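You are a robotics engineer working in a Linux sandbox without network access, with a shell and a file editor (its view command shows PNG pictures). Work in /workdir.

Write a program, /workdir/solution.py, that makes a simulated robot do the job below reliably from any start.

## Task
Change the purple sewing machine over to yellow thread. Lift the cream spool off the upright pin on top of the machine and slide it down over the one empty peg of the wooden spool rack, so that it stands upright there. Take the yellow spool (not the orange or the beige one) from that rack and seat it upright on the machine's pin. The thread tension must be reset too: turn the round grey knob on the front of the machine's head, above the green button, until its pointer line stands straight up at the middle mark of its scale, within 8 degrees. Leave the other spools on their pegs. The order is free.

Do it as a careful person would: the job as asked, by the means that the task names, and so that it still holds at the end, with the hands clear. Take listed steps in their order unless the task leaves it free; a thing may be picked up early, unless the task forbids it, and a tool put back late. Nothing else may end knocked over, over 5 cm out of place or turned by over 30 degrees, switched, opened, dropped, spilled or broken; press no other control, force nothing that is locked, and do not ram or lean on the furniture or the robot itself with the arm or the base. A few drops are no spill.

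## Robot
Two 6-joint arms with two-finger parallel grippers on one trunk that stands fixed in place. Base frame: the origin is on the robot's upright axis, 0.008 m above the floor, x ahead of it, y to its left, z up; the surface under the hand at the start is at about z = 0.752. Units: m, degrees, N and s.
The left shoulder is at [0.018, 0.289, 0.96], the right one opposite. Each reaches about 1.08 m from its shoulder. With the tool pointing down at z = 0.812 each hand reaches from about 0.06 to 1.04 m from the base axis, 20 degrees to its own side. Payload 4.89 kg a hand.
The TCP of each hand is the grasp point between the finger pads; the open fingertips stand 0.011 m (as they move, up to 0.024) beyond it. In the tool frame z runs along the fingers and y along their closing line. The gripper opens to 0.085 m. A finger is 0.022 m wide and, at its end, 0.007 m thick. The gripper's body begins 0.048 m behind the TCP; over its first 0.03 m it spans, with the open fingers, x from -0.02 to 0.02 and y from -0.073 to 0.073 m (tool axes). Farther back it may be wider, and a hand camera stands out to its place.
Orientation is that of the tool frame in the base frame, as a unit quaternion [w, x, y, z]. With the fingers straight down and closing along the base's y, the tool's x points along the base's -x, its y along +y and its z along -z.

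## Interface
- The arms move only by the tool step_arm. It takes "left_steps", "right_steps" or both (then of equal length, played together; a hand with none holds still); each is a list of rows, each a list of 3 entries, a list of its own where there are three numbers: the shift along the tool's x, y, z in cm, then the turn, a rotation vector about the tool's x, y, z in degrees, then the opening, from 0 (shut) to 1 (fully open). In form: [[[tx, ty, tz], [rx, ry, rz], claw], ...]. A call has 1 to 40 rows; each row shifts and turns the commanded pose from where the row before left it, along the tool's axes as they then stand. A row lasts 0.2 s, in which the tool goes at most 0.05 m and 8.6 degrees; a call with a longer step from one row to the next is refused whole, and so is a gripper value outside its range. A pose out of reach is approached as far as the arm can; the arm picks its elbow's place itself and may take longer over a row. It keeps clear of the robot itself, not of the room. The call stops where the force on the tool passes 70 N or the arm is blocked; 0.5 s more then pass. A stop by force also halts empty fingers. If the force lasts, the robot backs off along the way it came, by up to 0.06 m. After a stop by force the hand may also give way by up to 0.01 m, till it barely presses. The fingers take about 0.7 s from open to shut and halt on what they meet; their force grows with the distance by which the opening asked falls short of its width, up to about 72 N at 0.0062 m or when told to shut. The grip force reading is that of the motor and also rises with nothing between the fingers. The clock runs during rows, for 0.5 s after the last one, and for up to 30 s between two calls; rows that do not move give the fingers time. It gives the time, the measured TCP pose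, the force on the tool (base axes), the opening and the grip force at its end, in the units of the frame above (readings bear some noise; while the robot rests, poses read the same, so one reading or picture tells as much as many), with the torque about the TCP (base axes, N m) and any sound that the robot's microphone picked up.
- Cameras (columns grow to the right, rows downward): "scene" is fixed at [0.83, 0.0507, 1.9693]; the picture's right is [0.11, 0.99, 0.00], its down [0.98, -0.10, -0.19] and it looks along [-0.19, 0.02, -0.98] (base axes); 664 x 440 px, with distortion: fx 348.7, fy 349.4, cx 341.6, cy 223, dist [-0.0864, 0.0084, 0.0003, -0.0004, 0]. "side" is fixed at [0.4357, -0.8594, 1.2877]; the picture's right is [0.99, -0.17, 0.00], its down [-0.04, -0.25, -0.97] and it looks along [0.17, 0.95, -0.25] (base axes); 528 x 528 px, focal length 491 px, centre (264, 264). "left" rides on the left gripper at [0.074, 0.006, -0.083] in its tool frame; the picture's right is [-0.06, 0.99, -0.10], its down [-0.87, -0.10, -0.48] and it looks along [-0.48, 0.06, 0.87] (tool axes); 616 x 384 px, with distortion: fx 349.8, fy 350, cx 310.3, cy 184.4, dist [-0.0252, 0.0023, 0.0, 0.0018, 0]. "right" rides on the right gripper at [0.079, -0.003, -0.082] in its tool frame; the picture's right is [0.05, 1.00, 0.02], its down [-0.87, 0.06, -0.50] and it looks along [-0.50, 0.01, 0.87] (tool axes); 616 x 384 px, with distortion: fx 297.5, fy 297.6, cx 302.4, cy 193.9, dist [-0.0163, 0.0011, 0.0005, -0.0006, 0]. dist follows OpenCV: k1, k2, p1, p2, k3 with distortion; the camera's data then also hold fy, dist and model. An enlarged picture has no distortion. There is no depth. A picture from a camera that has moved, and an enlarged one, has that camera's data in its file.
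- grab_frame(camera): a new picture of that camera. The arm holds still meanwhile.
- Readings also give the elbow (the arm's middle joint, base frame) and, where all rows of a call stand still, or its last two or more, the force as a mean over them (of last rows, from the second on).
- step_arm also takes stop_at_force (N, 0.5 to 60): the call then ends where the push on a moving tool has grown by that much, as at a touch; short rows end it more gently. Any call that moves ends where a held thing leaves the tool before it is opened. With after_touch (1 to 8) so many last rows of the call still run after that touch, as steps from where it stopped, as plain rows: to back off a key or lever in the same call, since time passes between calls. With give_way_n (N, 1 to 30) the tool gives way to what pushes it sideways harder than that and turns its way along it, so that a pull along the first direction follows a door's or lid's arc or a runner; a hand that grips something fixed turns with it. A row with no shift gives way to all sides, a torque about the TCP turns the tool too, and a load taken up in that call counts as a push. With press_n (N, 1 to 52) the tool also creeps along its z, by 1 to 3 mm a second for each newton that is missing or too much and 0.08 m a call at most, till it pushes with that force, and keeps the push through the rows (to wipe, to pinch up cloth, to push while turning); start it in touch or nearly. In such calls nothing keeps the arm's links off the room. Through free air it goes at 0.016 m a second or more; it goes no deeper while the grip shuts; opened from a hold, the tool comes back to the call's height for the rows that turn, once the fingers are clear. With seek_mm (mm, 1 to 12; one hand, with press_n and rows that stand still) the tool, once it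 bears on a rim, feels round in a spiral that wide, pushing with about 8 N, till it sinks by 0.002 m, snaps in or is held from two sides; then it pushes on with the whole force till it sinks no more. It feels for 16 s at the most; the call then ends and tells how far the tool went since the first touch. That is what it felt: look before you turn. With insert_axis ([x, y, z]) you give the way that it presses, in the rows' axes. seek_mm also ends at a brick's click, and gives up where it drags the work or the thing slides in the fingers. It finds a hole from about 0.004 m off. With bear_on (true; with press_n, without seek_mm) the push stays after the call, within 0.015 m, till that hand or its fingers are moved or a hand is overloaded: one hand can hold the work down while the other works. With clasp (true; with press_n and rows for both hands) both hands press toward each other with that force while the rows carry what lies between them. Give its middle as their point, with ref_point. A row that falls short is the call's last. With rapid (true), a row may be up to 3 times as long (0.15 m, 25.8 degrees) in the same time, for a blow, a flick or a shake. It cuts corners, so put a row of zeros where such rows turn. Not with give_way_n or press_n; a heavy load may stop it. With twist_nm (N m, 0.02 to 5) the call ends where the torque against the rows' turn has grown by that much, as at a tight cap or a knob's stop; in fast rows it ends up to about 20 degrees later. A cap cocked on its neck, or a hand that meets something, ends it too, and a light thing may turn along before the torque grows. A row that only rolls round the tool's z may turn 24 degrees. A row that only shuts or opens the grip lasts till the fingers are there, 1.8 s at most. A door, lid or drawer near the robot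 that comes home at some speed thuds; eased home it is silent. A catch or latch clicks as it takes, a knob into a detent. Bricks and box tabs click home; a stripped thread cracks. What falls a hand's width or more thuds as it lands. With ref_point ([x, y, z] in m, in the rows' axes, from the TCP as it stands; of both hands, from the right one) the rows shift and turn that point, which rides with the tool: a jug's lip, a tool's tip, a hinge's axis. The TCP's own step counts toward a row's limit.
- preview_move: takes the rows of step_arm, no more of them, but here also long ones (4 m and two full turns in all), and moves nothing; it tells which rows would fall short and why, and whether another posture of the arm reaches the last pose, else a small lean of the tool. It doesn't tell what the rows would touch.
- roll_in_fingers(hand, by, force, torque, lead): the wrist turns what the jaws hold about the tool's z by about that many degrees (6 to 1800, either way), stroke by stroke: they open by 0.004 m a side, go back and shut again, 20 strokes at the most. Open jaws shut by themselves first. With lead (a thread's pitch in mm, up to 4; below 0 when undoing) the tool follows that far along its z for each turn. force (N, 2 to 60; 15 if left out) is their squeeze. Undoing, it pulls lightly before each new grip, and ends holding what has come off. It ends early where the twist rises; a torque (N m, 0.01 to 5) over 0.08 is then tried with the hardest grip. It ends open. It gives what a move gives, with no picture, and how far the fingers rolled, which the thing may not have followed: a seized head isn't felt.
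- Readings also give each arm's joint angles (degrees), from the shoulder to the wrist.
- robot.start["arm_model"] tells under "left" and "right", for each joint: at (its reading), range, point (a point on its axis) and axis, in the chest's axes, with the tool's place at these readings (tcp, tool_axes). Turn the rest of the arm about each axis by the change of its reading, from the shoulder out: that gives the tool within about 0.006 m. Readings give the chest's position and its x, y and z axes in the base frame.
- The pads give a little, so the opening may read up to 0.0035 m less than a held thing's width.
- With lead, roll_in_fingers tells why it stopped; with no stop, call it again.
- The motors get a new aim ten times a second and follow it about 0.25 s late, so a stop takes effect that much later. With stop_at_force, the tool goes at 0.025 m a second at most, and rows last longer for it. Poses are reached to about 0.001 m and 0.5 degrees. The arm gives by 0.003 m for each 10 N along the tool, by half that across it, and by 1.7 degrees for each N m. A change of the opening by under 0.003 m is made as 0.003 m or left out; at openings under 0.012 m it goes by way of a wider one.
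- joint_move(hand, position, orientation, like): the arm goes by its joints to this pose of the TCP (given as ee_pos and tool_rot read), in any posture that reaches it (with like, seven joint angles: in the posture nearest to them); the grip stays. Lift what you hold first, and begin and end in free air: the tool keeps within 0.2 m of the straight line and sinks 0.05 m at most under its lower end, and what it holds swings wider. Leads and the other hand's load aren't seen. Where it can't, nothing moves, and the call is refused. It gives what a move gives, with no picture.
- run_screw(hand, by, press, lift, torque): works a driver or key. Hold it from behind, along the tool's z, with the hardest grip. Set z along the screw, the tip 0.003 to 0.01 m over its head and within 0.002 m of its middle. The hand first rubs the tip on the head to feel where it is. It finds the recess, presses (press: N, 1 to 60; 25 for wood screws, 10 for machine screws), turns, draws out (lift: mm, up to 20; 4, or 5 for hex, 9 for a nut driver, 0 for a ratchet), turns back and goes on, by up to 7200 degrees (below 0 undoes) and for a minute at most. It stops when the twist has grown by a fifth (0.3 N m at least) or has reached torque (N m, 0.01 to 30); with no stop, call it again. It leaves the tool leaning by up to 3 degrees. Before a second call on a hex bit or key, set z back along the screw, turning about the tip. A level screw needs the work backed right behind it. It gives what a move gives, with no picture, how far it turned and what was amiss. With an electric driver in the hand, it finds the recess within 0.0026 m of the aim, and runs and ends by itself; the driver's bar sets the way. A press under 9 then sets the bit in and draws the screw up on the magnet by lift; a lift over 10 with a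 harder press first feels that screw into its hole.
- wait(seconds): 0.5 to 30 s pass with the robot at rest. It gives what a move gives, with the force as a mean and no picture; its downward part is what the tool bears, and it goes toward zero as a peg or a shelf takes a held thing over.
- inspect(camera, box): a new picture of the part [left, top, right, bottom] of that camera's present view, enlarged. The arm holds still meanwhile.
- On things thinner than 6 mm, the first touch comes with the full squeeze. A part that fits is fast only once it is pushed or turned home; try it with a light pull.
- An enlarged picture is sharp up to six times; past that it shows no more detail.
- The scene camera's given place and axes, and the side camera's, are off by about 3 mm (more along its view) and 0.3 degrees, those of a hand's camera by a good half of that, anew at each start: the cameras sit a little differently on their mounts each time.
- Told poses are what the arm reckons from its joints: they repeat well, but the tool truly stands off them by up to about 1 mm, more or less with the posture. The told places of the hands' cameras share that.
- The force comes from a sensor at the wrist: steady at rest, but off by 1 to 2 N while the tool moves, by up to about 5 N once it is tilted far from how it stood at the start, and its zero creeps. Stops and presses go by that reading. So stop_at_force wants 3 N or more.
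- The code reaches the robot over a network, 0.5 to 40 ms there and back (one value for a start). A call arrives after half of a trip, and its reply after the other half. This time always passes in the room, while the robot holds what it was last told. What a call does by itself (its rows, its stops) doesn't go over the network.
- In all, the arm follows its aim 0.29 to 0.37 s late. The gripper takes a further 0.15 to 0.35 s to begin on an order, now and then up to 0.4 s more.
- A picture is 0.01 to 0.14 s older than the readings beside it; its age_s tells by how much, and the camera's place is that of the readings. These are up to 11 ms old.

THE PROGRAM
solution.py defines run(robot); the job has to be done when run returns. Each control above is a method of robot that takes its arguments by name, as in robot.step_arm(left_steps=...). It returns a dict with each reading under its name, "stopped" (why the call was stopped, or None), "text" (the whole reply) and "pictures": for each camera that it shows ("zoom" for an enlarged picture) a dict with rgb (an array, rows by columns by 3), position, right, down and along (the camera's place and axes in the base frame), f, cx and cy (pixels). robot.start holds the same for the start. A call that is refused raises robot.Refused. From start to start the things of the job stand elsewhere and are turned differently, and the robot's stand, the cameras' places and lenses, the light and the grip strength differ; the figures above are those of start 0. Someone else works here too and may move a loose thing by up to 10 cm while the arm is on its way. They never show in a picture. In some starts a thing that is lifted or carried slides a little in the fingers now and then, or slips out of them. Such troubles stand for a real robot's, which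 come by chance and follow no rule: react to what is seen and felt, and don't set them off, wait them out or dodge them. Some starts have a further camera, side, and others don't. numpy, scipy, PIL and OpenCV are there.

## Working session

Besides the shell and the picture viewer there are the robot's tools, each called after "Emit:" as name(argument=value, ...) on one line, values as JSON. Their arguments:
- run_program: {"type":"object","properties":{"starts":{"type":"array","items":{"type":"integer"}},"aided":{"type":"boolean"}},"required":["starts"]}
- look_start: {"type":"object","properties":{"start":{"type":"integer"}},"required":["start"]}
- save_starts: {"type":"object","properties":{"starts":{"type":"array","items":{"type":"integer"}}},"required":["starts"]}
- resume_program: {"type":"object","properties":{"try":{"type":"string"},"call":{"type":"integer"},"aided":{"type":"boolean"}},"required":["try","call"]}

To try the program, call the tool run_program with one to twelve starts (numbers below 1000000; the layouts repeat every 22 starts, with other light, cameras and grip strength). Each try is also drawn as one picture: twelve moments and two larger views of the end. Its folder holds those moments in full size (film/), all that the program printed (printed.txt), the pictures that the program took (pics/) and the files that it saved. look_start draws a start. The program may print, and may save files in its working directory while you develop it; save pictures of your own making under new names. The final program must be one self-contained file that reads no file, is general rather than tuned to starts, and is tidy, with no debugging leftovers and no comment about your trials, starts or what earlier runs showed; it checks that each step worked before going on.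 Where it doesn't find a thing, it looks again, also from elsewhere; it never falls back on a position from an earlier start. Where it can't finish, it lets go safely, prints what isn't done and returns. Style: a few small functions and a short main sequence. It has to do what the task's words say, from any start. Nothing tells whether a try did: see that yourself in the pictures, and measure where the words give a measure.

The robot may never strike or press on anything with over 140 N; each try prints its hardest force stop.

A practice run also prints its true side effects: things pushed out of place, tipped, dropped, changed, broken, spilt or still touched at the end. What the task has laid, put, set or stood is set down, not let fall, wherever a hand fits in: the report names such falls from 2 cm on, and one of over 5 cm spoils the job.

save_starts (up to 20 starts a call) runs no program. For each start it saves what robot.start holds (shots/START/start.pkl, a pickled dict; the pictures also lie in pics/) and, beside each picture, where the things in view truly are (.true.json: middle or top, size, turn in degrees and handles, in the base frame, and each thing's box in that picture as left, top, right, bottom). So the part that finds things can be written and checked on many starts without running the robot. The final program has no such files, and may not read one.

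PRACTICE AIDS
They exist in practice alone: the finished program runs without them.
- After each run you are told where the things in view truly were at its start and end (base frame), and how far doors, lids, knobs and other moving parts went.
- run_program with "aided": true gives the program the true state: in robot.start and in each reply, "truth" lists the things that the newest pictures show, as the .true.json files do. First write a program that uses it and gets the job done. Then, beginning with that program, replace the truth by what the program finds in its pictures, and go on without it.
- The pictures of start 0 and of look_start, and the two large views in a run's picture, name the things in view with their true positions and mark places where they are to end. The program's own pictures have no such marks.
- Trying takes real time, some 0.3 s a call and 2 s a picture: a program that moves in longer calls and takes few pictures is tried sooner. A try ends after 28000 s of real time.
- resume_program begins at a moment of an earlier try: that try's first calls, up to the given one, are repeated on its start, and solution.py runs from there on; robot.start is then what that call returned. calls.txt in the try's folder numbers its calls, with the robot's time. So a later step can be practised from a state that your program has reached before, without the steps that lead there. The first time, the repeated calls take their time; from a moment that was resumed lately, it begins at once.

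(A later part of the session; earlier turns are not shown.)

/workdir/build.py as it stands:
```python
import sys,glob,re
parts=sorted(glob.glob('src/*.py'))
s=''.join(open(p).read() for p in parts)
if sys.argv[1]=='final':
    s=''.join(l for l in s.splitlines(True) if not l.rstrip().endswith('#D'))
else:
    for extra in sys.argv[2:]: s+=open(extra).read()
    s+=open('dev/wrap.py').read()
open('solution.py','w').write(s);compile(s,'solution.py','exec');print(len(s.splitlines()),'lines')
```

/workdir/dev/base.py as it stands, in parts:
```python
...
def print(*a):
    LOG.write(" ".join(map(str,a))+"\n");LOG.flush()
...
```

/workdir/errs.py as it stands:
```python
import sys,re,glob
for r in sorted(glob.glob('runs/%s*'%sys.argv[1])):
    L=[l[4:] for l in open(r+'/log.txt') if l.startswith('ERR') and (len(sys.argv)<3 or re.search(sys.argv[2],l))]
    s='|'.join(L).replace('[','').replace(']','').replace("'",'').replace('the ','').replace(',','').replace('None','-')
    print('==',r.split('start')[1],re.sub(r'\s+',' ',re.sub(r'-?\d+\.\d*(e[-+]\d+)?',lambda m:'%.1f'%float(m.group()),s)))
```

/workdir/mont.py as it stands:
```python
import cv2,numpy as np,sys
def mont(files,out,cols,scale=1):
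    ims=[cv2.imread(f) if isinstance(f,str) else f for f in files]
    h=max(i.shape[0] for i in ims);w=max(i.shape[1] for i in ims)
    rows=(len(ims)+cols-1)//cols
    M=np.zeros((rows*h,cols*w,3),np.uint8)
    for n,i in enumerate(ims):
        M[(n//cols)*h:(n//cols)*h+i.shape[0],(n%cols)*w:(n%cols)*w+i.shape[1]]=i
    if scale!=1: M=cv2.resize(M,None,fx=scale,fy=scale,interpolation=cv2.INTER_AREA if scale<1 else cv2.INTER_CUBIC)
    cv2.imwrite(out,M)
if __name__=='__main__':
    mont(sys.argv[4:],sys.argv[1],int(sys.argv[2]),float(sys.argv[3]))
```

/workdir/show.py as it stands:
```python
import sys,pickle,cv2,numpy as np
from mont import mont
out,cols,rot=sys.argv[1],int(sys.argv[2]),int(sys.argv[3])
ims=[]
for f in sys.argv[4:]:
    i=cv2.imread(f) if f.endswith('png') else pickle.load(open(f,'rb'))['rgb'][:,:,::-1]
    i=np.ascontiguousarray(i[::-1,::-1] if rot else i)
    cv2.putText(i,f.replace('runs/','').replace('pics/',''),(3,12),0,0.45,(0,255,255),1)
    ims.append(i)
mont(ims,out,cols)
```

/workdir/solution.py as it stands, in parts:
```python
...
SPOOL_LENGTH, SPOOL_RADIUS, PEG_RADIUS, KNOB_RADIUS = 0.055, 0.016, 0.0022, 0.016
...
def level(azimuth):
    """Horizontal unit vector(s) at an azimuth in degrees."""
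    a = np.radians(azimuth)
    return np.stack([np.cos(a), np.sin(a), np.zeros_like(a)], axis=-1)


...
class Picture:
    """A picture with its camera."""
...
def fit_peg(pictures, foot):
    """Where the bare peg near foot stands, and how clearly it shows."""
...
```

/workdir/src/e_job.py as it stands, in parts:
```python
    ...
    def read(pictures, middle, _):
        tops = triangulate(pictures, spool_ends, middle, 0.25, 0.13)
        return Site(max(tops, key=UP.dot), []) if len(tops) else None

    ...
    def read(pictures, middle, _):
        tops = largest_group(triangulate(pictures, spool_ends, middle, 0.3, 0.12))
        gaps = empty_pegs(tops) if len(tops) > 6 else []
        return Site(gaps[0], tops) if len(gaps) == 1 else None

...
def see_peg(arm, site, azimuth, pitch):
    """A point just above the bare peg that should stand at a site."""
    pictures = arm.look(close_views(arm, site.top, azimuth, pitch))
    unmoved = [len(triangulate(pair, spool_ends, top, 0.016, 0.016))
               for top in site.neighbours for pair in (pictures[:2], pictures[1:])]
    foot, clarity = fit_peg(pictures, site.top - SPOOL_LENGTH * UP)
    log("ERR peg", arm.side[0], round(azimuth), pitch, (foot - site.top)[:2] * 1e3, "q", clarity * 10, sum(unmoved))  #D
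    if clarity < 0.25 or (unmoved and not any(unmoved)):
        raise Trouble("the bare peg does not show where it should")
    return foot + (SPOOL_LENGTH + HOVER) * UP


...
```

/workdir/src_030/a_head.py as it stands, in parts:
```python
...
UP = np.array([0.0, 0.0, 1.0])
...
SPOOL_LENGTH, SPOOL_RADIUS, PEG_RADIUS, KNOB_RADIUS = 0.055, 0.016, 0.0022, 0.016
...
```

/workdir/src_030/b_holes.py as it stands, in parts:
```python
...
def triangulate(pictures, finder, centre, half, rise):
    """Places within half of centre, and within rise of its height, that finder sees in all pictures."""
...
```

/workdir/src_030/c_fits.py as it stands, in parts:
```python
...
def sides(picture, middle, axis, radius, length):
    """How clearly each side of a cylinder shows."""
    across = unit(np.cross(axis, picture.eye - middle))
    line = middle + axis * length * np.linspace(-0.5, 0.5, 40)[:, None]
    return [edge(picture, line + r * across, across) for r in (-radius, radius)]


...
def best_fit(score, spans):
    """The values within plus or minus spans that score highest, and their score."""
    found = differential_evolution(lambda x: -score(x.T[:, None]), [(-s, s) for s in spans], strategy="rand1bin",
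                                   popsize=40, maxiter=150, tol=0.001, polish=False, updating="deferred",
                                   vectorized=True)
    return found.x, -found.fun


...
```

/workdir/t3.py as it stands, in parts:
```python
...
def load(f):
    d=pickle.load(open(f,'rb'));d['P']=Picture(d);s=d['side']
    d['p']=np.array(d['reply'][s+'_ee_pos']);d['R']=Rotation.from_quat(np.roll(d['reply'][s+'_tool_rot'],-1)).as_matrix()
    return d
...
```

Emit:
run_program(starts=[6607,8807,11007,13207,11009,11021,11010,11003])

```text
start 6607: the program ran to its end; ended at 210 s after 237 calls; force stops 0; side effects: none; picture: runs/032_start6607/film.png
truly, at the start (base frame, m): cream thread spool middle [0.964, 0.088, 1.038], turned -86.0 degrees; free rack peg top [0.487, 0.39, 0.776], turned -95.0 degrees; yellow thread spool middle [0.525, 0.038, 0.834], turned 33.0 degrees; spool pin top [0.964, 0.088, 1.011], turned -86.0 degrees; tension dial middle [0.892, 0.291, 0.953], turned to -38.0 degrees (shut -40.0, open 40.0)
truly, at the end (base frame, m): cream thread spool middle [0.488, 0.39, 0.804], turned -119.0 degrees; free rack peg top [0.487, 0.39, 0.776], turned -95.0 degrees; yellow thread spool middle [0.963, 0.088, 1.038], turned 21.0 degrees; spool pin top [0.964, 0.088, 1.011], turned -86.0 degrees; tension dial middle [0.892, 0.291, 0.953], turned to -1.0 degrees (shut -40.0, open 40.0); teal thread spool middle [0.555, 0.384, 0.834], turned 164.0 degrees; blue thread spool middle [0.55, 0.326, 0.834], turned -159.0 degrees; marker cap middle [0.636, 0.739, 0.769], turned -78.0 degrees
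truly, parts that move: tension dial turns from -40 (shut) to 40 (open) degrees: -38 at the start, -38 to -1 on the way, -1 at the end; speed control slides from -32 (shut) to 32 (open) mm: 0 at the start, 0 to 0 on the way, 0 at the end; needle button slides from 0 (shut) to 3 (open) mm: -0 at the start, -0 to -0 on the way, -0 at the end; winder spindle turns from 0 (shut) to 360 (open) degrees: 0 at the start, 0 to 0 on the way, 0 at the end; bobbin winder lever turns from 0 (shut) to 35 (open) degrees: 0 at the start, 0 to 0 on the way, 0 at the end; thread take-up slides from -2 (shut) to 36 (open) mm: -0 at the start, -0 to -0 on the way, -0 at the end; reset button slides from 0 (shut) to 3 (open) mm: -0 at the start, -0 to -0 on the way, -0 at the end; needle light button slides from 0 (shut) to 3 (open) mm: -0 at the start, -0 to -0 on the way, -0 at the end

start 8807: the program ran to its end; ended at 218 s after 233 calls; force stops 0; side effects: none; picture: runs/032_start8807/film.png
truly, at the start (base frame, m): cream thread spool middle [0.964, 0.088, 1.038], turned -86.0 degrees; free rack peg top [0.487, 0.39, 0.776], turned -95.0 degrees; yellow thread spool middle [0.525, 0.037, 0.834], turned 33.0 degrees; spool pin top [0.964, 0.088, 1.011], turned -86.0 degrees; tension dial middle [0.892, 0.29, 0.953], turned to -38.0 degrees (shut -40.0, open 40.0)
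truly, at the end (base frame, m): cream thread spool middle [0.488, 0.389, 0.804], turned -109.0 degrees; free rack peg top [0.487, 0.39, 0.776], turned -95.0 degrees; yellow thread spool middle [0.964, 0.087, 1.038], turned 24.0 degrees; spool pin top [0.964, 0.088, 1.011], turned -86.0 degrees; tension dial middle [0.892, 0.29, 0.953], turned to -0.8 degrees (shut -40.0, open 40.0); teal thread spool middle [0.555, 0.384, 0.834], turned 164.0 degrees; blue thread spool middle [0.55, 0.326, 0.834], turned -159.0 degrees; marker cap middle [0.636, 0.739, 0.769], turned -78.0 degrees
truly, parts that move: tension dial turns from -40 (shut) to 40 (open) degrees: -38 at the start, -38 to -0.8 on the way, -0.8 at the end; speed control slides from -32 (shut) to 32 (open) mm: 0 at the start, 0 to 0 on the way, 0 at the end; needle button slides from 0 (shut) to 3 (open) mm: -0 at the start, -0 to -0 on the way, -0 at the end; winder spindle turns from 0 (shut) to 360 (open) degrees: 0 at the start, 0 to 0 on the way, 0 at the end; bobbin winder lever turns from 0 (shut) to 35 (open) degrees: 0 at the start, 0 to 0 on the way, 0 at the end; start-stop button slides from 0 (shut) to 3 (open) mm: -0 at the start, -0 to -0 on the way, -0 at the end; thread take-up slides from -2 (shut) to 36 (open) mm: -0 at the start, -0 to -0 on the way, -0 at the end; reset button slides from 0 (shut) to 3 (open) mm: -0 at the start, -0 to -0 on the way, -0 at the end

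start 11007: the program ran to its end; ended at 214 s after 238 calls; force stops 0; side effects: none; picture: runs/032_start11007/film.png
truly, at the start (base frame, m): cream thread spool middle [0.964, 0.088, 1.038], turned -86.0 degrees; free rack peg top [0.487, 0.39, 0.776], turned -95.0 degrees; yellow thread spool middle [0.525, 0.038, 0.834], turned 33.0 degrees; spool pin top [0.964, 0.088, 1.011], turned -86.0 degrees; tension dial middle [0.892, 0.291, 0.953], turned to -38.0 degrees (shut -40.0, open 40.0); blue thread spool middle [0.55, 0.326, 0.834], turned -159.0 degrees; teal thread spool middle [0.555, 0.384, 0.834], turned 164.0 degrees; purple thread spool middle [0.545, 0.269, 0.834], turned -122.0 degrees; white thread spool middle [0.482, 0.332, 0.804], turned -58.0 degrees
truly, at the end (base frame, m): cream thread spool middle [0.488, 0.39, 0.804], turned -118.0 degrees; free rack peg top [0.487, 0.39, 0.776], turned -95.0 degrees; yellow thread spool middle [0.963, 0.089, 1.038], turned 23.0 degrees; spool pin top [0.964, 0.088, 1.011], turned -86.0 degrees; tension dial middle [0.892, 0.291, 0.953], turned to -0.7 degrees (shut -40.0, open 40.0); teal thread spool middle [0.555, 0.384, 0.834], turned 164.0 degrees; blue thread spool middle [0.55, 0.326, 0.834], turned -159.0 degrees; marker cap middle [0.636, 0.739, 0.769], turned -78.0 degrees
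truly, parts that move: tension dial turns from -40 (shut) to 40 (open) degrees: -38 at the start, -38 to -0.7 on the way, -0.7 at the end; speed control slides from -32 (shut) to 32 (open) mm: 0 at the start, 0 to 0 on the way, 0 at the end; needle button slides from 0 (shut) to 3 (open) mm: -0 at the start, -0 to -0 on the way, -0 at the end; thread take-up slides from -2 (shut) to 36 (open) mm: -0 at the start, -0 to -0 on the way, -0 at the end; winder spindle turns from 0 (shut) to 360 (open) degrees: 0 at the start, 0 to 0 on the way, 0 at the end; bobbin winder lever turns from 0 (shut) to 35 (open) degrees: 0 at the start, 0 to 0 on the way, 0 at the end; reset button slides from 0 (shut) to 3 (open) mm: -0 at the start, -0 to -0 on the way, -0 at the end; hand wheel turns from 0 (shut) to 360 (open) degrees: 0 at the start, 0 to 0 on the way, 0 at the end

start 13207: the program ran to its end; ended at 199 s after 229 calls; force stops 0; side effects: none; picture: runs/032_start13207/film.png
truly, at the start (base frame, m): cream thread spool middle [0.964, 0.088, 1.038], turned -86.0 degrees; free rack peg top [0.487, 0.39, 0.776], turned -95.0 degrees; yellow thread spool middle [0.525, 0.038, 0.834], turned 33.0 degrees; spool pin top [0.964, 0.088, 1.011], turned -86.0 degrees; tension dial middle [0.892, 0.291, 0.953], turned to -38.0 degrees (shut -40.0, open 40.0)
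truly, at the end (base frame, m): cream thread spool middle [0.487, 0.39, 0.804], turned -116.0 degrees; free rack peg top [0.487, 0.39, 0.776], turned -95.0 degrees; yellow thread spool middle [0.964, 0.087, 1.038], turned 14.0 degrees; spool pin top [0.964, 0.088, 1.011], turned -86.0 degrees; tension dial middle [0.892, 0.291, 0.953], turned to -0.7 degrees (shut -40.0, open 40.0); teal thread spool middle [0.555, 0.384, 0.834], turned 164.0 degrees; blue thread spool middle [0.55, 0.326, 0.834], turned -159.0 degrees; marker cap middle [0.636, 0.739, 0.769], turned -78.0 degrees
truly, parts that move: tension dial turns from -40 (shut) to 40 (open) degrees: -38 at the start, -38 to -0.7 on the way, -0.7 at the end; speed control slides from -32 (shut) to 32 (open) mm: 0 at the start, 0 to 0 on the way, 0 at the end; needle button slides from 0 (shut) to 3 (open) mm: -0 at the start, -0 to -0 on the way, -0 at the end; thread take-up slides from -2 (shut) to 36 (open) mm: -0 at the start, -0 to -0 on the way, -0 at the end; winder spindle turns from 0 (shut) to 360 (open) degrees: 0 at the start, 0 to 0 on the way, 0 at the end; bobbin winder lever turns from 0 (shut) to 35 (open) degrees: 0 at the start, 0 to 0 on the way, 0 at the end; hand wheel turns from 0 (shut) to 360 (open) degrees: 0 at the start, 0 to 0 on the way, 0 at the end; reset button slides from 0 (shut) to 3 (open) mm: -0 at the start, -0 to -0 on the way, -0 at the end

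start 11009: the program ran to its end; ended at 220 s after 307 calls; force stops 0; side effects: none; picture: runs/032_start11009/film.png
truly, at the start (base frame, m): cream thread spool middle [0.88, 0.126, 1.042], turned -83.0 degrees; free rack peg top [0.326, 0.389, 0.78], turned -73.0 degrees; yellow thread spool middle [0.495, 0.077, 0.838], turned 128.0 degrees; spool pin top [0.88, 0.126, 1.014], turned -83.0 degrees; tension dial middle [0.798, 0.325, 0.956], turned to -38.0 degrees (shut -40.0, open 40.0); teal thread spool middle [0.39, 0.409, 0.838], turned -174.0 degrees; blue thread spool middle [0.408, 0.354, 0.838], turned -137.0 degrees
truly, at the end (base frame, m): cream thread spool middle [0.324, 0.389, 0.808], turned 11.0 degrees; free rack peg top [0.324, 0.388, 0.78], turned -72.0 degrees; yellow thread spool middle [0.878, 0.127, 1.042], turned 99.0 degrees; spool pin top [0.88, 0.126, 1.014], turned -83.0 degrees; tension dial middle [0.798, 0.325, 0.956], turned to -0.8 degrees (shut -40.0, open 40.0); teal thread spool middle [0.389, 0.409, 0.838], turned -173.0 degrees; blue thread spool middle [0.407, 0.354, 0.838], turned -136.0 degrees; marker cap middle [0.521, 0.761, 0.773], turned -75.0 degrees; fabric marker middle [0.574, 0.776, 0.773], turned -75.0 degrees
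truly, parts that move: tension dial turns from -40 (shut) to 40 (open) degrees: -38 at the start, -38 to -0.8 on the way, -0.8 at the end; speed control slides from -32 (shut) to 32 (open) mm: 0 at the start, 0 to 0 on the way, 0 at the end; needle button slides from 0 (shut) to 3 (open) mm: -0 at the start, -0 to -0 on the way, -0 at the end; winder spindle turns from 0 (shut) to 360 (open) degrees: 0 at the start, 0 to 0 on the way, 0 at the end; bobbin winder lever turns from 0 (shut) to 35 (open) degrees: 0 at the start, 0 to 0 on the way, 0 at the end; reset button slides from 0 (shut) to 3 (open) mm: -0 at the start, -0 to -0 on the way, -0 at the end; start-stop button slides from 0 (shut) to 3 (open) mm: -0 at the start, -0 to -0 on the way, -0 at the end; thread take-up slides from -2 (shut) to 36 (open) mm: -0 at the start, -0 to -0 on the way, -0 at the end

start 11021: the program ran to its end; ended at 217 s after 230 calls; force stops 0; side effects: none; picture: runs/032_start11021/film.png
truly, at the start (base frame, m): cream thread spool middle [0.896, 0.128, 1.039], turned -85.0 degrees; free rack peg top [0.336, 0.266, 0.778], turned -78.0 degrees; yellow thread spool middle [0.473, -0.061, 0.835], turned -163.0 degrees; spool pin top [0.896, 0.128, 1.012], turned -85.0 degrees; tension dial middle [0.819, 0.329, 0.954], turned to -38.0 degrees (shut -40.0, open 40.0); orange thread spool middle [0.461, -0.004, 0.835], turned 6.0 degrees; red thread spool middle [0.45, 0.053, 0.835], turned -31.0 degrees; pink thread spool middle [0.438, 0.11, 0.835], turned -68.0 degrees; brown thread spool middle [0.395, -0.018, 0.805], turned 107.0 degrees; green thread spool middle [0.407, -0.074, 0.805], turned 144.0 degrees; beige thread spool middle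 [0.383, 0.039, 0.805], turned 70.0 degrees; purple thread spool middle [0.426, 0.167, 0.835], turned -105.0 degrees; black thread spool middle [0.371, 0.096, 0.805], turned 33.0 degrees
truly, at the end (base frame, m): cream thread spool middle [0.339, 0.267, 0.805], turned 152.0 degrees; free rack peg top [0.339, 0.267, 0.778], turned -79.0 degrees; yellow thread spool middle [0.895, 0.128, 1.039], turned -113.0 degrees; spool pin top [0.896, 0.128, 1.012], turned -85.0 degrees; tension dial middle [0.819, 0.329, 0.954], turned to 0.3 degrees (shut -40.0, open 40.0); marker cap middle [0.552, 0.771, 0.77], turned -77.0 degrees
truly, parts that move: tension dial turns from -40 (shut) to 40 (open) degrees: -38 at the start, -38 to 0.3 on the way, 0.3 at the end; speed control slides from -32 (shut) to 32 (open) mm: 0 at the start, 0 to 0 on the way, 0 at the end; needle button slides from 0 (shut) to 3 (open) mm: -0 at the start, -0 to -0 on the way, -0 at the end; winder spindle turns from 0 (shut) to 360 (open) degrees: 0 at the start, 0 to 0 on the way, 0 at the end; bobbin winder lever turns from 0 (shut) to 35 (open) degrees: 0 at the start, 0 to 0 on the way, 0 at the end; thread take-up slides from -2 (shut) to 36 (open) mm: -0 at the start, -0 to -0 on the way, -0 at the end; reset button slides from 0 (shut) to 3 (open) mm: -0 at the start, -0 to -0 on the way, -0 at the end; needle light button slides from 0 (shut) to 3 (open) mm: -0 at the start, -0 to -0 on the way, -0 at the end

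start 11010: the program ran to its end; ended at 218 s after 194 calls; force stops 0; side effects: none; picture: runs/032_start11010/film.png
truly, at the start (base frame, m): cream thread spool middle [0.874, 0.141, 1.025], turned -84.0 degrees; free rack peg top [0.343, 0.145, 0.764], turned -72.0 degrees; yellow thread spool middle [0.514, -0.166, 0.821], turned 69.0 degrees; spool pin top [0.874, 0.141, 0.998], turned -84.0 degrees; tension dial middle [0.794, 0.34, 0.94], turned to -38.0 degrees (shut -40.0, open 40.0)
truly, at the end (base frame, m): cream thread spool middle [0.344, 0.145, 0.791], turned -56.0 degrees; free rack peg top [0.343, 0.145, 0.764], turned -72.0 degrees; yellow thread spool middle [0.873, 0.14, 1.025], turned 87.0 degrees; spool pin top [0.874, 0.141, 0.998], turned -84.0 degrees; tension dial middle [0.794, 0.34, 0.94], turned to -0.8 degrees (shut -40.0, open 40.0)
truly, parts that move: tension dial turns from -40 (shut) to 40 (open) degrees: -38 at the start, -38 to -0.8 on the way, -0.8 at the end; speed control slides from -32 (shut) to 32 (open) mm: 0 at the start, 0 to 0 on the way, 0 at the end; needle button slides from 0 (shut) to 3 (open) mm: -0 at the start, -0 to -0 on the way, -0 at the end; winder spindle turns from 0 (shut) to 360 (open) degrees: 0 at the start, 0 to 0 on the way, 0 at the end; thread take-up slides from -2 (shut) to 36 (open) mm: -0 at the start, -0 to -0 on the way, -0 at the end; bobbin winder lever turns from 0 (shut) to 35 (open) degrees: 0 at the start, 0 to 0 on the way, 0 at the end; reset button slides from 0 (shut) to 3 (open) mm: -0 at the start, -0 to -0 on the way, -0 at the end; hand wheel turns from 0 (shut) to 360 (open) degrees: 0 at the start, 0 to 0 on the way, 0 at the end

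start 11003: the program ran to its end; ended at 227 s after 226 calls; force stops 0; side effects: none; picture: runs/032_start11003/film.png
truly, at the start (base frame, m): cream thread spool middle [0.876, -0.09, 1.027], turned -95.0 degrees; free rack peg top [0.343, -0.036, 0.765], turned -81.0 degrees; yellow thread spool middle [0.463, -0.369, 0.823], turned 7.0 degrees; spool pin top [0.876, -0.09, 1.0], turned -95.0 degrees; tension dial middle [0.837, 0.121, 0.942], turned to -38.0 degrees (shut -40.0, open 40.0); orange thread spool middle [0.454, -0.312, 0.823], turned 3.0 degrees; red thread spool middle [0.446, -0.254, 0.823], turned -34.0 degrees; bobbin winder lever middle [0.838, -0.282, 1.01], turned to 0.0 degrees (shut 0.0, open 35.0); pink thread spool middle [0.437, -0.197, 0.823], turned -71.0 degrees
truly, at the end (base frame, m): cream thread spool middle [0.34, -0.036, 0.793], turned -109.0 degrees; free rack peg top [0.339, -0.037, 0.765], turned -81.0 degrees; yellow thread spool middle [0.877, -0.09, 1.027], turned -54.0 degrees; spool pin top [0.876, -0.09, 1.0], turned -95.0 degrees; tension dial middle [0.837, 0.121, 0.942], turned to 0.1 degrees (shut -40.0, open 40.0); spent reel middle [0.521, -0.589, 0.778], turned -119.0 degrees; spent reel middle [0.512, -0.612, 0.778], turned -119.0 degrees; scrap bowl middle [0.514, -0.6, 0.778], turned -119.0 degrees; marker cap middle [0.656, 0.605, 0.758], turned -87.0 degrees
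truly, parts that move: tension dial turns from -40 (shut) to 40 (open) degrees: -38 at the start, -38 to 0.1 on the way, 0.1 at the end; bobbin winder lever turns from 0 (shut) to 35 (open) degrees: 0 at the start, 0 to 0 on the way, 0 at the end; speed control slides from -32 (shut) to 32 (open) mm: 0 at the start, 0 to 0 on the way, 0 at the end; needle button slides from 0 (shut) to 3 (open) mm: -0 at the start, -0 to -0 on the way, -0 at the end; winder spindle turns from 0 (shut) to 360 (open) degrees: 0 at the start, 0 to 0 on the way, 0 at the end; start-stop button slides from 0 (shut) to 3 (open) mm: -0 at the start, -0 to -0 on the way, -0 at the end; thread take-up slides from -2 (shut) to 36 (open) mm: -0 at the start, -0 to -0 on the way, -0 at the end; reset button slides from 0 (shut) to 3 (open) mm: -0 at the start, -0 to -0 on the way, -0 at the end
```

```bash
cd /workdir && python errs.py 032 '^ERR (opt|TRO|NOT|peg|left|seek|push)' | cut -c1-900; grep -c "meet the robot" runs/032_*/log.txt; grep -l "preview_move REFUSED" runs/032*/log.txt; grep -h "^preview" runs/032_*/log.txt | awk '{print $3}' | sort -n | tail -1
```

```text
== 11003 options (r 13 50 12) (l -24 50 12) (r 13 58 12) (r 13 43 12) (l -24 43 12) (r 13 36 12) (l -24 36 12) |peg r 3 50 -0.0 0.4 q 5.2 12 |left 5.6 -1.3 0.1 True 140.1 |push -1.2 |options (r 61 50 12) (l -57 50 12) (r -59 58 12) (r 73 43 12) (l -57 43 12) (r 73 36 12) (l -105 36 12) |peg r 13 50 1.5 -0.2 q 6.8 0 |left 31.0 1.0 0.5 True 70.2 |seek -1.3 2.4 0.8 
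== 11007 options (l -12 50 12) (l -12 43 12) (r 32 43 2) (l -12 36 12) (r 22 36 12) |peg l -48 50 2.8 -2.1 q 3.1 12 |left -0.1 -0.7 0.2 True 151.1 |options (l -3 50 12) (l -3 43 12) (r 46 43 2) (l -3 36 12) (r 46 36 12) |peg l -12 50 0.9 -0.6 q 6.8 0 |left -0.6 -0.8 -0.2 True 47.8 
== 11009 options (l -11 50 12) (r 36 50 -2) (l -11 58 12) (l -11 43 12) (r 26 43 -2) (l -11 36 12) (r 26 36 -8) |peg l 78 50 0.4 -0.4 q 7.4 6 |left 41.1 1.1 -0.1 True 154.0 |seek 1.2 -1.8 1.5 |options (l 23 50 12) (r 26 50 12) (l -61 58 12) (l 23 43 12) (r 26 43 12) (l 23 36 12) (r 26 36 12) |peg l -11 50 -0.7 1.0 q 7.1 0 |left -1.0 -0.3 -0.0 True 72.5 
== 11010 options (l -10 50 12) (r 27 50 12) (l -10 58 12) (l -10 43 12) (r 27 43 12) (l -10 36 12) (r 27 36 12) |peg l 12 50 -1.0 -0.5 q 4.6 14 |left 2.8 -0.3 -0.2 True 148.6 |options (r 15 50 12) (l -55 50 12) (l -55 58 12) (r 15 43 12) (l -55 43 12) (r 63 36 12) (l -91 36 12) |peg r 27 50 1.9 -0.6 q 7.5 0 |left -4.5 -1.4 -0.2 True 39.2 
== 11021 options (l -11 50 12) (l -11 58 12) (l -11 43 12) (r 26 43 12) (l -11 36 12) (r 26 36 12) |peg l -136 50 -0.9 -1.3 q 7.4 19 |left 8.8 -0.0 0.5 True 135.1 |push 3.5 |options (l -62 50 12) (l -62 58 12) (l -62 43 12) (r 15 43 12) (l 10 36 12) (r 15 36 12) |peg l -11 50 0.1 0.3 q 6.8 0 |left -0.7 -1.2 0.3 True 69.0 
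== 13207 options (l -12 50 12) (l -12 43 12) (l -12 36 12) (r 22 36 12) |peg l -47 50 1.5 -2.5 q 3.8 18 |left 3.0 -1.3 0.4 True 150.8 |options (l -3 50 12) (l -3 43 12) (l -3 36 12) (r 46 36 12) |peg l -12 50 0.4 -0.3 q 7.0 0 |left 4.1 -0.9 -0.3 True 46.3 
== 6607 options (l -12 50 12) (l -12 43 12) (r 22 43 2) (l -12 36 12) (r 22 36 12) |peg l -48 50 0.1 3.7 q 3.6 12 |left -1.7 -1.0 0.8 True 151.0 |options (l -3 50 12) (l -3 43 12) (r 46 43 2) (l -3 36 12) (r 46 36 12) |peg l -12 50 0.5 1.9 q 7.2 0 |left -0.5 -0.3 0.2 True 49.4 
== 8807 options (l -12 50 12) (l -12 58 2) (l -12 43 12) (r 22 43 2) (l -12 36 12) (r 22 36 12) |peg l -36 50 -1.6 0.4 q 3.1 17 |left 40.5 0.1 0.3 True 153.7 |seek 0.2 -0.7 0.1 |options (l -3 50 12) (l -3 58 2) (l -3 43 12) (r 45 43 2) (l -3 36 12) (r 45 36 12) |peg l -12 50 0.6 0.5 q 7.3 0 |left -1.0 -1.1 0.2 True 47.6 
runs/032_start11003/log.txt:13
runs/032_start11007/log.txt:13
runs/032_start11009/log.txt:36
runs/032_start11010/log.txt:6
runs/032_start11021/log.txt:18
runs/032_start13207/log.txt:13
runs/032_start6607/log.txt:16
runs/032_start8807/log.txt:13
32
```

```bash
cd /workdir && grep -h "meet the robot" runs/032_*/log.txt | grep -v ^preview | wc -l; sed -n '/^def fit_peg/,/^def /p' src/c_fits.py; ls runs/032_start8807/*peg*; python show.py /tmp/a.png 3 1 $(ls runs/032_start8807/*_peg_*.pkl | head -3) $(ls runs/032_start11007/*_peg_*.pkl | head -3)
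```

```text
0
def fit_peg(pictures, foot):
    """Where the bare peg near foot stands, and how clearly it shows."""
    def score(x):
        middle = foot + 0.022 * UP + x @ np.eye(2, 3)
        edges = [side for picture in pictures for side in sides(picture, middle, UP, PEG_RADIUS, 0.03)]
        return np.prod(edges, axis=0) ** (1 / len(edges))

    x, clarity = best_fit(score, (0.015, 0.015))
    return foot + x @ np.eye(2, 3), clarity


def fit_size(pictures, top):
runs/032_start8807/p004_theemptypeg_left.pkl
runs/032_start8807/p005_theemptypeg_left.pkl
runs/032_start8807/p006_theemptypeg_left.pkl
runs/032_start8807/p014_peg_left.pkl
runs/032_start8807/p015_peg_left.pkl
runs/032_start8807/p016_peg_left.pkl
runs/032_start8807/p028_peg_left.pkl
runs/032_start8807/p029_peg_left.pkl
runs/032_start8807/p030_peg_left.pkl
```

View /tmp/a.png

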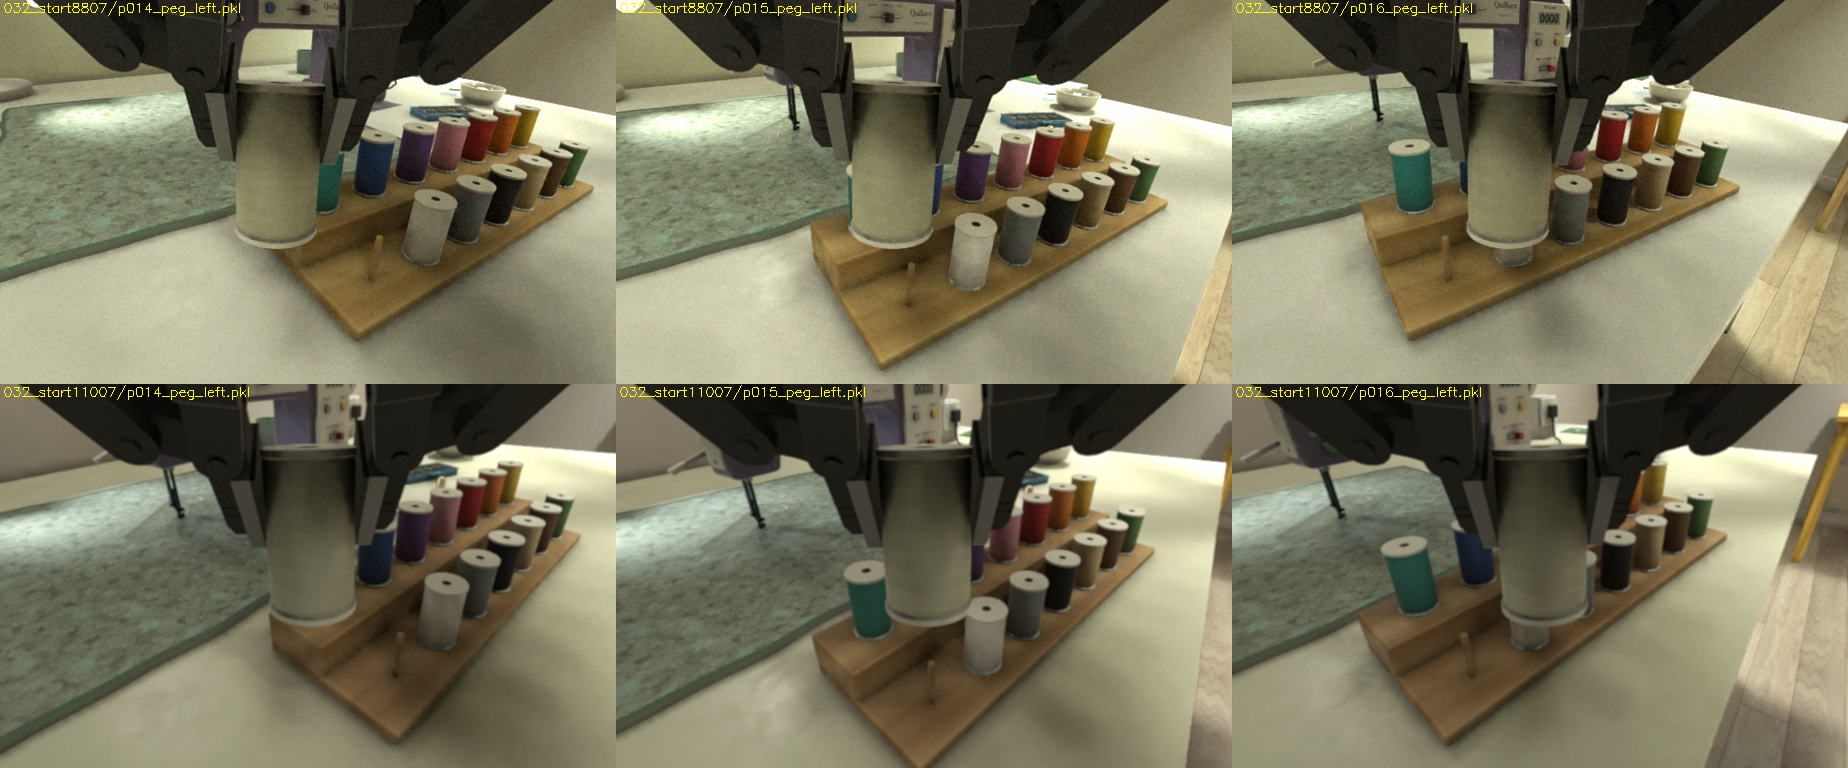

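```bash
cd /workdir && grep -h "^ERR peg" runs/0[23]*/log.txt | awk '{for(i=1;i<=NF;i++) if($i=="q") print $(i+1)}' | sort -n | awk '{printf "%.1f ", $1}' | cut -c1-300; echo; python build.py final >/dev/null; cp solution.py /tmp/sol.py; python build.py dev; cat > /tmp/t.py <<'E'
import sys,glob,pickle; sys.path.insert(0,'/tmp')
from sol import *
for r in ['032_start8807','032_start11007','032_start6607','032_start13207']:
    ps=[Picture(pickle.load(open(f,'rb'))) for f in sorted(glob.glob(f'runs/{r}/p*_peg_*.pkl'))[:3]]
    foot=np.array([0.487,0.39,0.776]); along=level(-95); back=level(-5)
    f,c=fit_peg(ps,foot); out=[((f-foot)[:2]*1e3).round(1),round(c,2)]
    for d in [(0.058,0),(0.116,0),(0.029,0),(-0.029,0),(-0.06,0),(0,-0.03),(0,-0.06),(0,0.03),(0.04,0.04)]:
        out.append(round(fit_peg(ps,foot+d[0]*along+d[1]*back)[1],2))
    print(r,*out)
E
python /tmp/t.py
```

```text
1.0 1.0 1.0 1.0 1.0 1.0 1.0 1.0 2.2 2.6 2.9 3.1 3.1 3.2 3.6 3.8 4.1 4.2 4.3 4.3 4.4 4.5 4.5 4.5 4.6 4.6 4.8 4.8 4.8 4.9 4.9 5.0 5.0 5.0 5.1 5.1 5.2 5.2 5.2 5.2 5.3 5.3 5.3 5.3 5.4 5.4 5.4 5.4 5.4 5.5 5.5 5.6 5.6 5.6 5.7 5.8 5.9 5.9 5.9 5.9 6.0 6.2 6.4 6.4 6.4 6.4 6.5 6.5 6.6 6.7 6.8 6.8 6.8 6.8 6.8 

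812 lines
032_start8807 [ 13.1 -10.9] 0.3 0.35 0.37 0.3 0.21 0.24 0.25 0.24 0.28 0.33
032_start11007 [ 3.2 -1.7] 0.33 0.34 0.41 0.32 0.16 0.23 0.23 0.23 0.26 0.27
032_start6607 [-3.2  3.1] 0.33 0.41 0.35 0.33 0.17 0.24 0.25 0.25 0.21 0.23
032_start13207 [ 2.9 -0.4] 0.38 0.37 0.41 0.32 0.24 0.23 0.25 0.21 0.25 0.29
```

```bash
cd /workdir && sed -n '/^def best_fit/,/^def fit_peg/p' src/c_fits.py; sed -n '/^def sides/,/^def /p' src/*.py | head -30; ls shots | head -30 | tr '\n' ' '; ls -d runs/*/ | while read d; do ls $d 2>/dev/null | grep -q '_peg_' && echo $d; done | cut -c6-8 | uniq -c | tr '\n' ' '; python - <<'E'
import json,glob
f=glob.glob('/workdir/shots/7/pics/*scene*.true.json')[0]; d=json.load(open(f)); 
t=d['things'] if isinstance(d,dict) else d
print([x for x in t if 'peg' in x['name'] or 'spool pin' in x['name']])
E
```

```text
def best_fit(score, spans):
    """The values within plus or minus spans that score highest, and their score."""
    found = differential_evolution(lambda x: -score(x.T[:, None]), [(-s, s) for s in spans], strategy="rand1bin",
                                   popsize=40, maxiter=150, tol=0.001, polish=False, updating="deferred",
                                   vectorized=True)
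    return found.x, -found.fun


def fit_peg(pictures, foot):
def sides(picture, middle, axis, radius, length):
    """How clearly each side of a cylinder shows."""
    across = unit(np.cross(axis, picture.eye - middle))
    line = middle + axis * length * np.linspace(-0.5, 0.5, 40)[:, None]
    return [edge(picture, line + r * across, across) for r in (-radius, radius)]


def rim(picture, middle, axis, radius):
0 1 10 100 1000 1026 1027 1028 1029 1030 1031 1032 1033 11 12 123456 13 14 15 16 17 18 19 2 20 200 20002 21 22 23       1 008       8 009       3 010       8 011       3 013       5 017      12 018      12 019       3 020       2 021      12 022       7 023       3 024       5 025       2 026       1 028      10 029       1 031       8 032 [{'name': 'free rack peg', 'top': [0.487, 0.39, 0.776], 'size': [0.04, 0.04], 'yaw': -95.0}, {'name': 'spool pin', 'top': [0.964, 0.088, 1.011], 'size': [0.04, 0.04], 'yaw': -86.0}]
```

```bash
cd /workdir && sed -n '/^def edge/,/^def /p' src/c_fits.py; nproc; cat > /tmp/t.py <<'E'
import sys,glob,pickle,json,re,os; sys.path.insert(0,'/tmp')
os.environ['OMP_NUM_THREADS']='1'
from sol import *
from multiprocessing import Pool
cv2.setNumThreads(1)
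def truth(l):
    d=json.load(open(glob.glob(f'/workdir/shots/{l}/pics/*scene*.true.json')[0])); t=d['things'] if isinstance(d,dict) else d
    T={x['name']:x for x in t}
    for f in glob.glob(f'/workdir/shots/{l}/pics/*.true.json'):
        d=json.load(open(f)); T.update({x['name']:x for x in (d['things'] if isinstance(d,dict) else d)})
    return np.array(T['free rack peg']['top']) if 'free rack peg' in T else None
def fit(pictures, foot, sig, mid=0.022, length=0.03):
    def score(x):
        middle = foot + mid * UP + x @ np.eye(2, 3)
        edges = [side for picture in pictures for side in sides(picture, middle, UP, PEG_RADIUS, length)]
        return np.prod(edges, axis=0) ** (1 / len(edges)) / (1 + (x ** 2).sum(axis=(1, 2)) / sig ** 2)
    x, c = best_fit(score, (0.015, 0.015))
    return foot + x @ np.eye(2, 3), c
def job(r):
    fs=sorted(glob.glob(f'{r}/p*_peg_*.pkl'))[:3]
    foot=truth(int(re.search(r'start(\d+)',r).group(1))%22)
    if len(fs)<3 or foot is None: return None
    ps=[Picture(pickle.load(open(f,'rb'))) for f in fs]
    rng=np.random.default_rng(1); offs=rng.normal(0,0.002,(5,3))
    out=[]
    for sig in (10,0.02,0.015):
        res=[fit(ps,foot+o,sig) for o in offs]
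        out.append((max(norm((f-foot)[:2]) for f,c in res)*1e3, np.median([norm((f-foot)[:2]) for f,c in res])*1e3, min(c for f,c in res)))
    return r,np.array(out)
if __name__=='__main__':
    R=[x for x in Pool(4).map(job,[r for p in ('018','019','022','029','032') for r in glob.glob(f'runs/{p}_*')]) if x]
    A=np.array([a for r,a in R]); print(len(R)); np.set_printoptions(precision=2,suppress=True,linewidth=200)
    print(A.mean(0)); print(A.max(0)); print(A.min(0))
    for r,a in R:
        if a[:,0].max()>4 or a[:,2].min()<0.33: print(r,a.ravel())
E
time python /tmp/t.py
```

```text
def edge(picture, points, across):
    """How clearly an edge runs along each row of points, from 0 to 1."""
    step = 0.0025 * across * norm(points - picture.eye, axis=-1, keepdims=True)
    change = np.nan_to_num(picture.colours(points + step) - picture.colours(points - step))
    change = norm(ndimage.uniform_filter1d(change, 5, axis=-2), axis=-1)
    return np.mean(change / (change + 0.3), axis=-1)


def sides(picture, middle, axis, radius, length):
2
54
[[2.85 2.47 0.53]
 [2.45 2.32 0.51]
 [2.41 2.18 0.49]]
[[16.91  5.52  0.82]
 [ 5.33  5.31  0.77]
 [ 5.14  4.98  0.73]]
[[0.32 0.26 0.3 ]
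 [0.3  0.24 0.29]
 [0.26 0.2  0.29]]
runs/018_start2209 [4.73 4.68 0.39 4.36 4.1  0.35 3.75 3.36 0.33]
runs/019_start2217 [4.42 4.37 0.5  4.26 4.23 0.46 4.18 4.07 0.42]
runs/019_start2215 [4.2  4.08 0.41 3.82 3.59 0.37 3.82 3.48 0.34]
runs/019_start2212 [4.49 4.36 0.46 4.03 3.88 0.41 3.8  3.75 0.39]
runs/022_start4407 [5.08 5.06 0.57 5.04 5.02 0.54 5.   4.98 0.51]
runs/029_start8809 [4.14 4.02 0.73 3.83 3.79 0.69 3.68 3.68 0.66]
runs/029_start6605 [5.61 5.52 0.48 5.33 5.31 0.43 5.14 4.95 0.39]
runs/032_start6607 [4.61 4.39 0.33 4.42 4.21 0.31 4.18 2.09 0.31]
runs/032_start11007 [3.7  3.58 0.32 3.34 3.23 0.3  3.27 3.08 0.29]
runs/032_start8807 [16.91  0.94  0.3   1.04  0.97  0.29  1.14  0.9   0.29]
real	0m58.930s
user	1m51.818s
sys	0m0.344s
```

```bash
cd /workdir && python - <<'E'
def edit(p,*pairs):
    s=open(p).read()
    for a,b in pairs:
        assert s.count(a)==1,a; s=s.replace(a,b)
    open(p,'w').write(s)
edit('src/c_fits.py',
('''    """Where the bare peg near foot stands, and how clearly it shows."""''','''    """Where the bare peg near foot stands, and how clearly it shows; a place far from foot counts less."""'''),
('''        return np.prod(edges, axis=0) ** (1 / len(edges))

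    x, clarity = best_fit(score, (0.015, 0.015))''','''        return np.prod(edges, axis=0) ** (1 / len(edges)) / (1 + np.sum((x / 0.015) ** 2, axis=(1, 2)))

    x, clarity = best_fit(score, (0.015, 0.015))'''))
edit('src/e_job.py',
('''    foot, clarity = fit_peg(pictures, site.top - SPOOL_LENGTH * UP)
''','''    occupied = len(triangulate(pictures, spool_ends, site.top, 0.016, 0.008))
    foot, clarity = fit_peg(pictures, site.top - SPOOL_LENGTH * UP)
'''),
('clarity * 10, sum(unmoved))','clarity * 10, sum(unmoved), occupied)'),
('if clarity < 0.25 or (unmoved','if occupied or clarity < 0.2 or (unmoved'))
E
python build.py final; cp solution.py /tmp/sol.py; cat > /tmp/t2.py <<'E'
import sys; sys.path.insert(0,'/tmp')
from t import *
def pin(l):
    for f in glob.glob(f'/workdir/shots/{l}/pics/*.true.json'):
        d=json.load(open(f))
        for x in (d['things'] if isinstance(d,dict) else d):
            if x['name']=='spool pin': return np.array(x['top'])
n=0
for r in [r for p in ('018','019','022','029','032') for r in glob.glob(f'runs/{p}_*')]:
    fs=sorted(glob.glob(f'{r}/p*_peg_*.pkl')); l=int(re.search(r'start(\d+)',r).group(1))%22
    for g,foot in ((fs[:3],truth(l)),(fs[-3:],pin(l))):
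        if len(fs)<6 or foot is None: continue
        ps=[Picture(pickle.load(open(f,'rb'))) for f in g]; n+=1
        k=triangulate(ps,spool_ends,foot+SPOOL_LENGTH*UP,0.016,0.008)
        if len(k): print(r,g[0][-20:],k-foot)
print(n)
E
python /tmp/t2.py; cat src/b_holes.py
```

```text
735 lines
106

def greenness(colours):
    """Above zero for green, below zero for purple."""
    return colours @ np.array([-0.5, 1.0, -0.5], np.float32)


def pits(values, points, radii, least):
    """Points where values dip by least or more below an even ring of the given radii."""
    cell = norm(points[0, 1] - points[0, 0])
    values = cv2.GaussianBlur(values, (0, 0), 0.15 * radii[0] / cell)
    ring = np.array([np.roll(values, np.rint(r * level(a)[:2] / cell).astype(int), (0, 1))
                     for r, a in zip(itertools.cycle(radii), range(0, 360, 20))])
    rim = ring.min(axis=0)
    score = np.nan_to_num(2 * rim - ring.max(axis=0) - values)
    n = round(0.85 * radii[0] / cell)
    found = []
    for i, j in np.argwhere((score > least) & (score == ndimage.maximum_filter(score, 4 * n))):
        if min(i, j) > 2 * n and max(i, j) < len(values) - 2 * n:
            patch = np.s_[i - n:i + n + 1, j - n:j + n + 1]
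            depth = np.expm1(values[patch] - rim[i, j]) / np.expm1(values[i, j] - rim[i, j])
            weight = np.nan_to_num(np.clip(depth - 0.3, 0, 0.35))
            found.append(np.tensordot(weight, points[patch]) / weight.sum())
    return np.reshape(found, (-1, 3))


def spool_ends(picture, centre, half):
    """Dark holes in pale discs, as points in the level plane through centre."""
    points = grid(centre, level(0), level(90), half + 0.02, np.clip(half / 250, 0.0005, 0.0015))
    return pits(np.maximum(picture.colours(points).mean(axis=-1), np.log(45)), points, (0.008, 0.0105), 0.08)


def green_buttons(picture, centre, half):
    """Green dots, as points in the plane through centre that faces the camera."""
    points = grid(centre, *picture.axes[:2], half + 0.04, 0.001)
    red, green, blue = np.moveaxis(np.nan_to_num(picture.colours(points)), -1, 0)
    lead = green - np.maximum(red, blue)
    dots = cv2.GaussianBlur(lead, (0, 0), 5) - cv2.GaussianBlur(lead, (0, 0), 12)
    return points[(dots > 0.1) & (dots == ndimage.maximum_filter(dots, 41))]


def meet(eyes, points):
    """The point nearest to the rays from eyes through points, and by how much they miss it."""
    across = [np.eye(3) - np.outer(d, d) for d in unit(np.array(points) - eyes)]
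    spot = np.linalg.lstsq(sum(across), sum(a @ e for a, e in zip(across, eyes)), rcond=None)[0]
    return spot, max(norm(a @ (spot - e)) for a, e in zip(across, eyes))


def triangulate(pictures, finder, centre, half, rise):
    """Places within half of centre, and within rise of its height, that finder sees in all pictures."""
    eyes = np.array([picture.eye for picture in pictures])
    seen = [finder(picture, centre, half) for picture in pictures]
    limit = 0.005 * norm(eyes[0] - centre)
    found = []
    for pair in itertools.product(seen[0], seen[-1]) if all(map(len, seen)) else ():
        spot = meet(eyes[[0, -1]], pair)[0]
        others = [s[np.argmax(unit(s - e) @ (spot - e))] for s, e in zip(seen[1:-1], eyes[1:-1])]
        spot, miss = meet(eyes, [pair[0], *others, pair[1]])
        if miss < limit and norm(spot - centre) < half and abs(spot[2] - centre[2]) < rise:
            found.append(spot)
    return np.reshape(sorted(found, key=lambda spot: norm(spot - centre)), (-1, 3))


def sight_machine(picture):
    """Rough middle of the purple machine and the azimuth that faces it, or None."""
    points = grid(MACHINE_AREA, level(0), level(90), 0.6, 0.002)
    green = greenness(picture.colours(points))
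    purple = cv2.GaussianBlur(np.nan_to_num(np.nanmedian(green) - green), (0, 0), 1.5)
    blobs = ndimage.label(ndimage.binary_closing(ndimage.binary_opening(purple > 0.08, iterations=2), iterations=8))[0]
    body = blobs == 1 + np.argmax(np.bincount(blobs[purple > 0.13], minlength=2)[1:])
    if body.sum() < 2500:
        return None
    dy, dx = np.gradient(ndimage.gaussian_filter(body.astype(float), 3))
    return points[body].mean(axis=0), np.angle(np.sum((dx + 1j * dy) ** 4), deg=True) / 4


def sight_rack(picture):
    """Rough middle of the rack's spool tops and the azimuth that faces the rack, or None."""
    ends = spool_ends(picture, RACK_AREA, 0.65)
    apart = norm(ends[:, None] - ends, axis=-1)
    ends = largest_group(ends[(apart < 0.032).sum(axis=1) == 1])
    if len(ends) < 7:
        return None
    along = np.linalg.svd(ends - ends.mean(axis=0))[2][0]
    return ends.mean(axis=0), bearing(along) % 180 - 90


def largest_group(tops):
    """The largest set of spool tops that stand next to each other."""
    if len(tops) == 0:
        return tops
    groups = connected_components(norm(tops[:, None] - tops, axis=-1) < 0.095)[1]
    return tops[groups == np.bincount(groups).argmax()]


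def empty_pegs(tops):
    """Where a spool top is missing from the rack's rectangular pattern."""
    near = 1.45 * np.median(np.sort(norm(tops[:, None] - tops, axis=-1))[:, 1])
    gaps = []
    for a, b, c in itertools.permutations(tops, 3):
        corner = max(norm(b - a), norm(c - a)) < near and abs(unit(b - a) @ unit(c - a)) < 0.2
        if corner and norm(b + c - a - np.array([*tops, *gaps]), axis=1).min() > 0.02:
            gaps.append(b + c - a)
    return gaps


def yellowness(pictures, top):
    """How strong a yellow the thread below a spool's top is, taking that top as white; 0 for other colours."""
    shades = []
    for picture in pictures:
        front = unit((picture.eye - top) * [1, 1, 0])
        thread = grid(top + SPOOL_RADIUS * front - SPOOL_LENGTH / 2 * UP, np.cross(front, UP) / 2, UP, 0.014, 0.002)
        end = grid(top, level(0), level(90), 0.01, 0.002)
        shades.append(np.subtract(*(np.median(picture.colours(part), axis=(0, 1)) for part in (thread, end))))
    hue, saturation, _ = cv2.cvtColor(np.exp([[np.nanmean(shades, axis=0)]]), cv2.COLOR_RGB2HSV)[0, 0]
    return saturation * hue / 60 if 33 < hue < 68 and saturation > 0.42 else 0
```

```bash
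cd /workdir && python build.py final && grep -c 'log("\|TAG\|_STATE\|TRUE\|#D\|open(' solution.py; awk 'length>120' solution.py; cp solution.py final_033.py; python -m pyflakes solution.py 2>&1 | head
```

```text
735 lines
0
python3.13: No module named pyflakes
```

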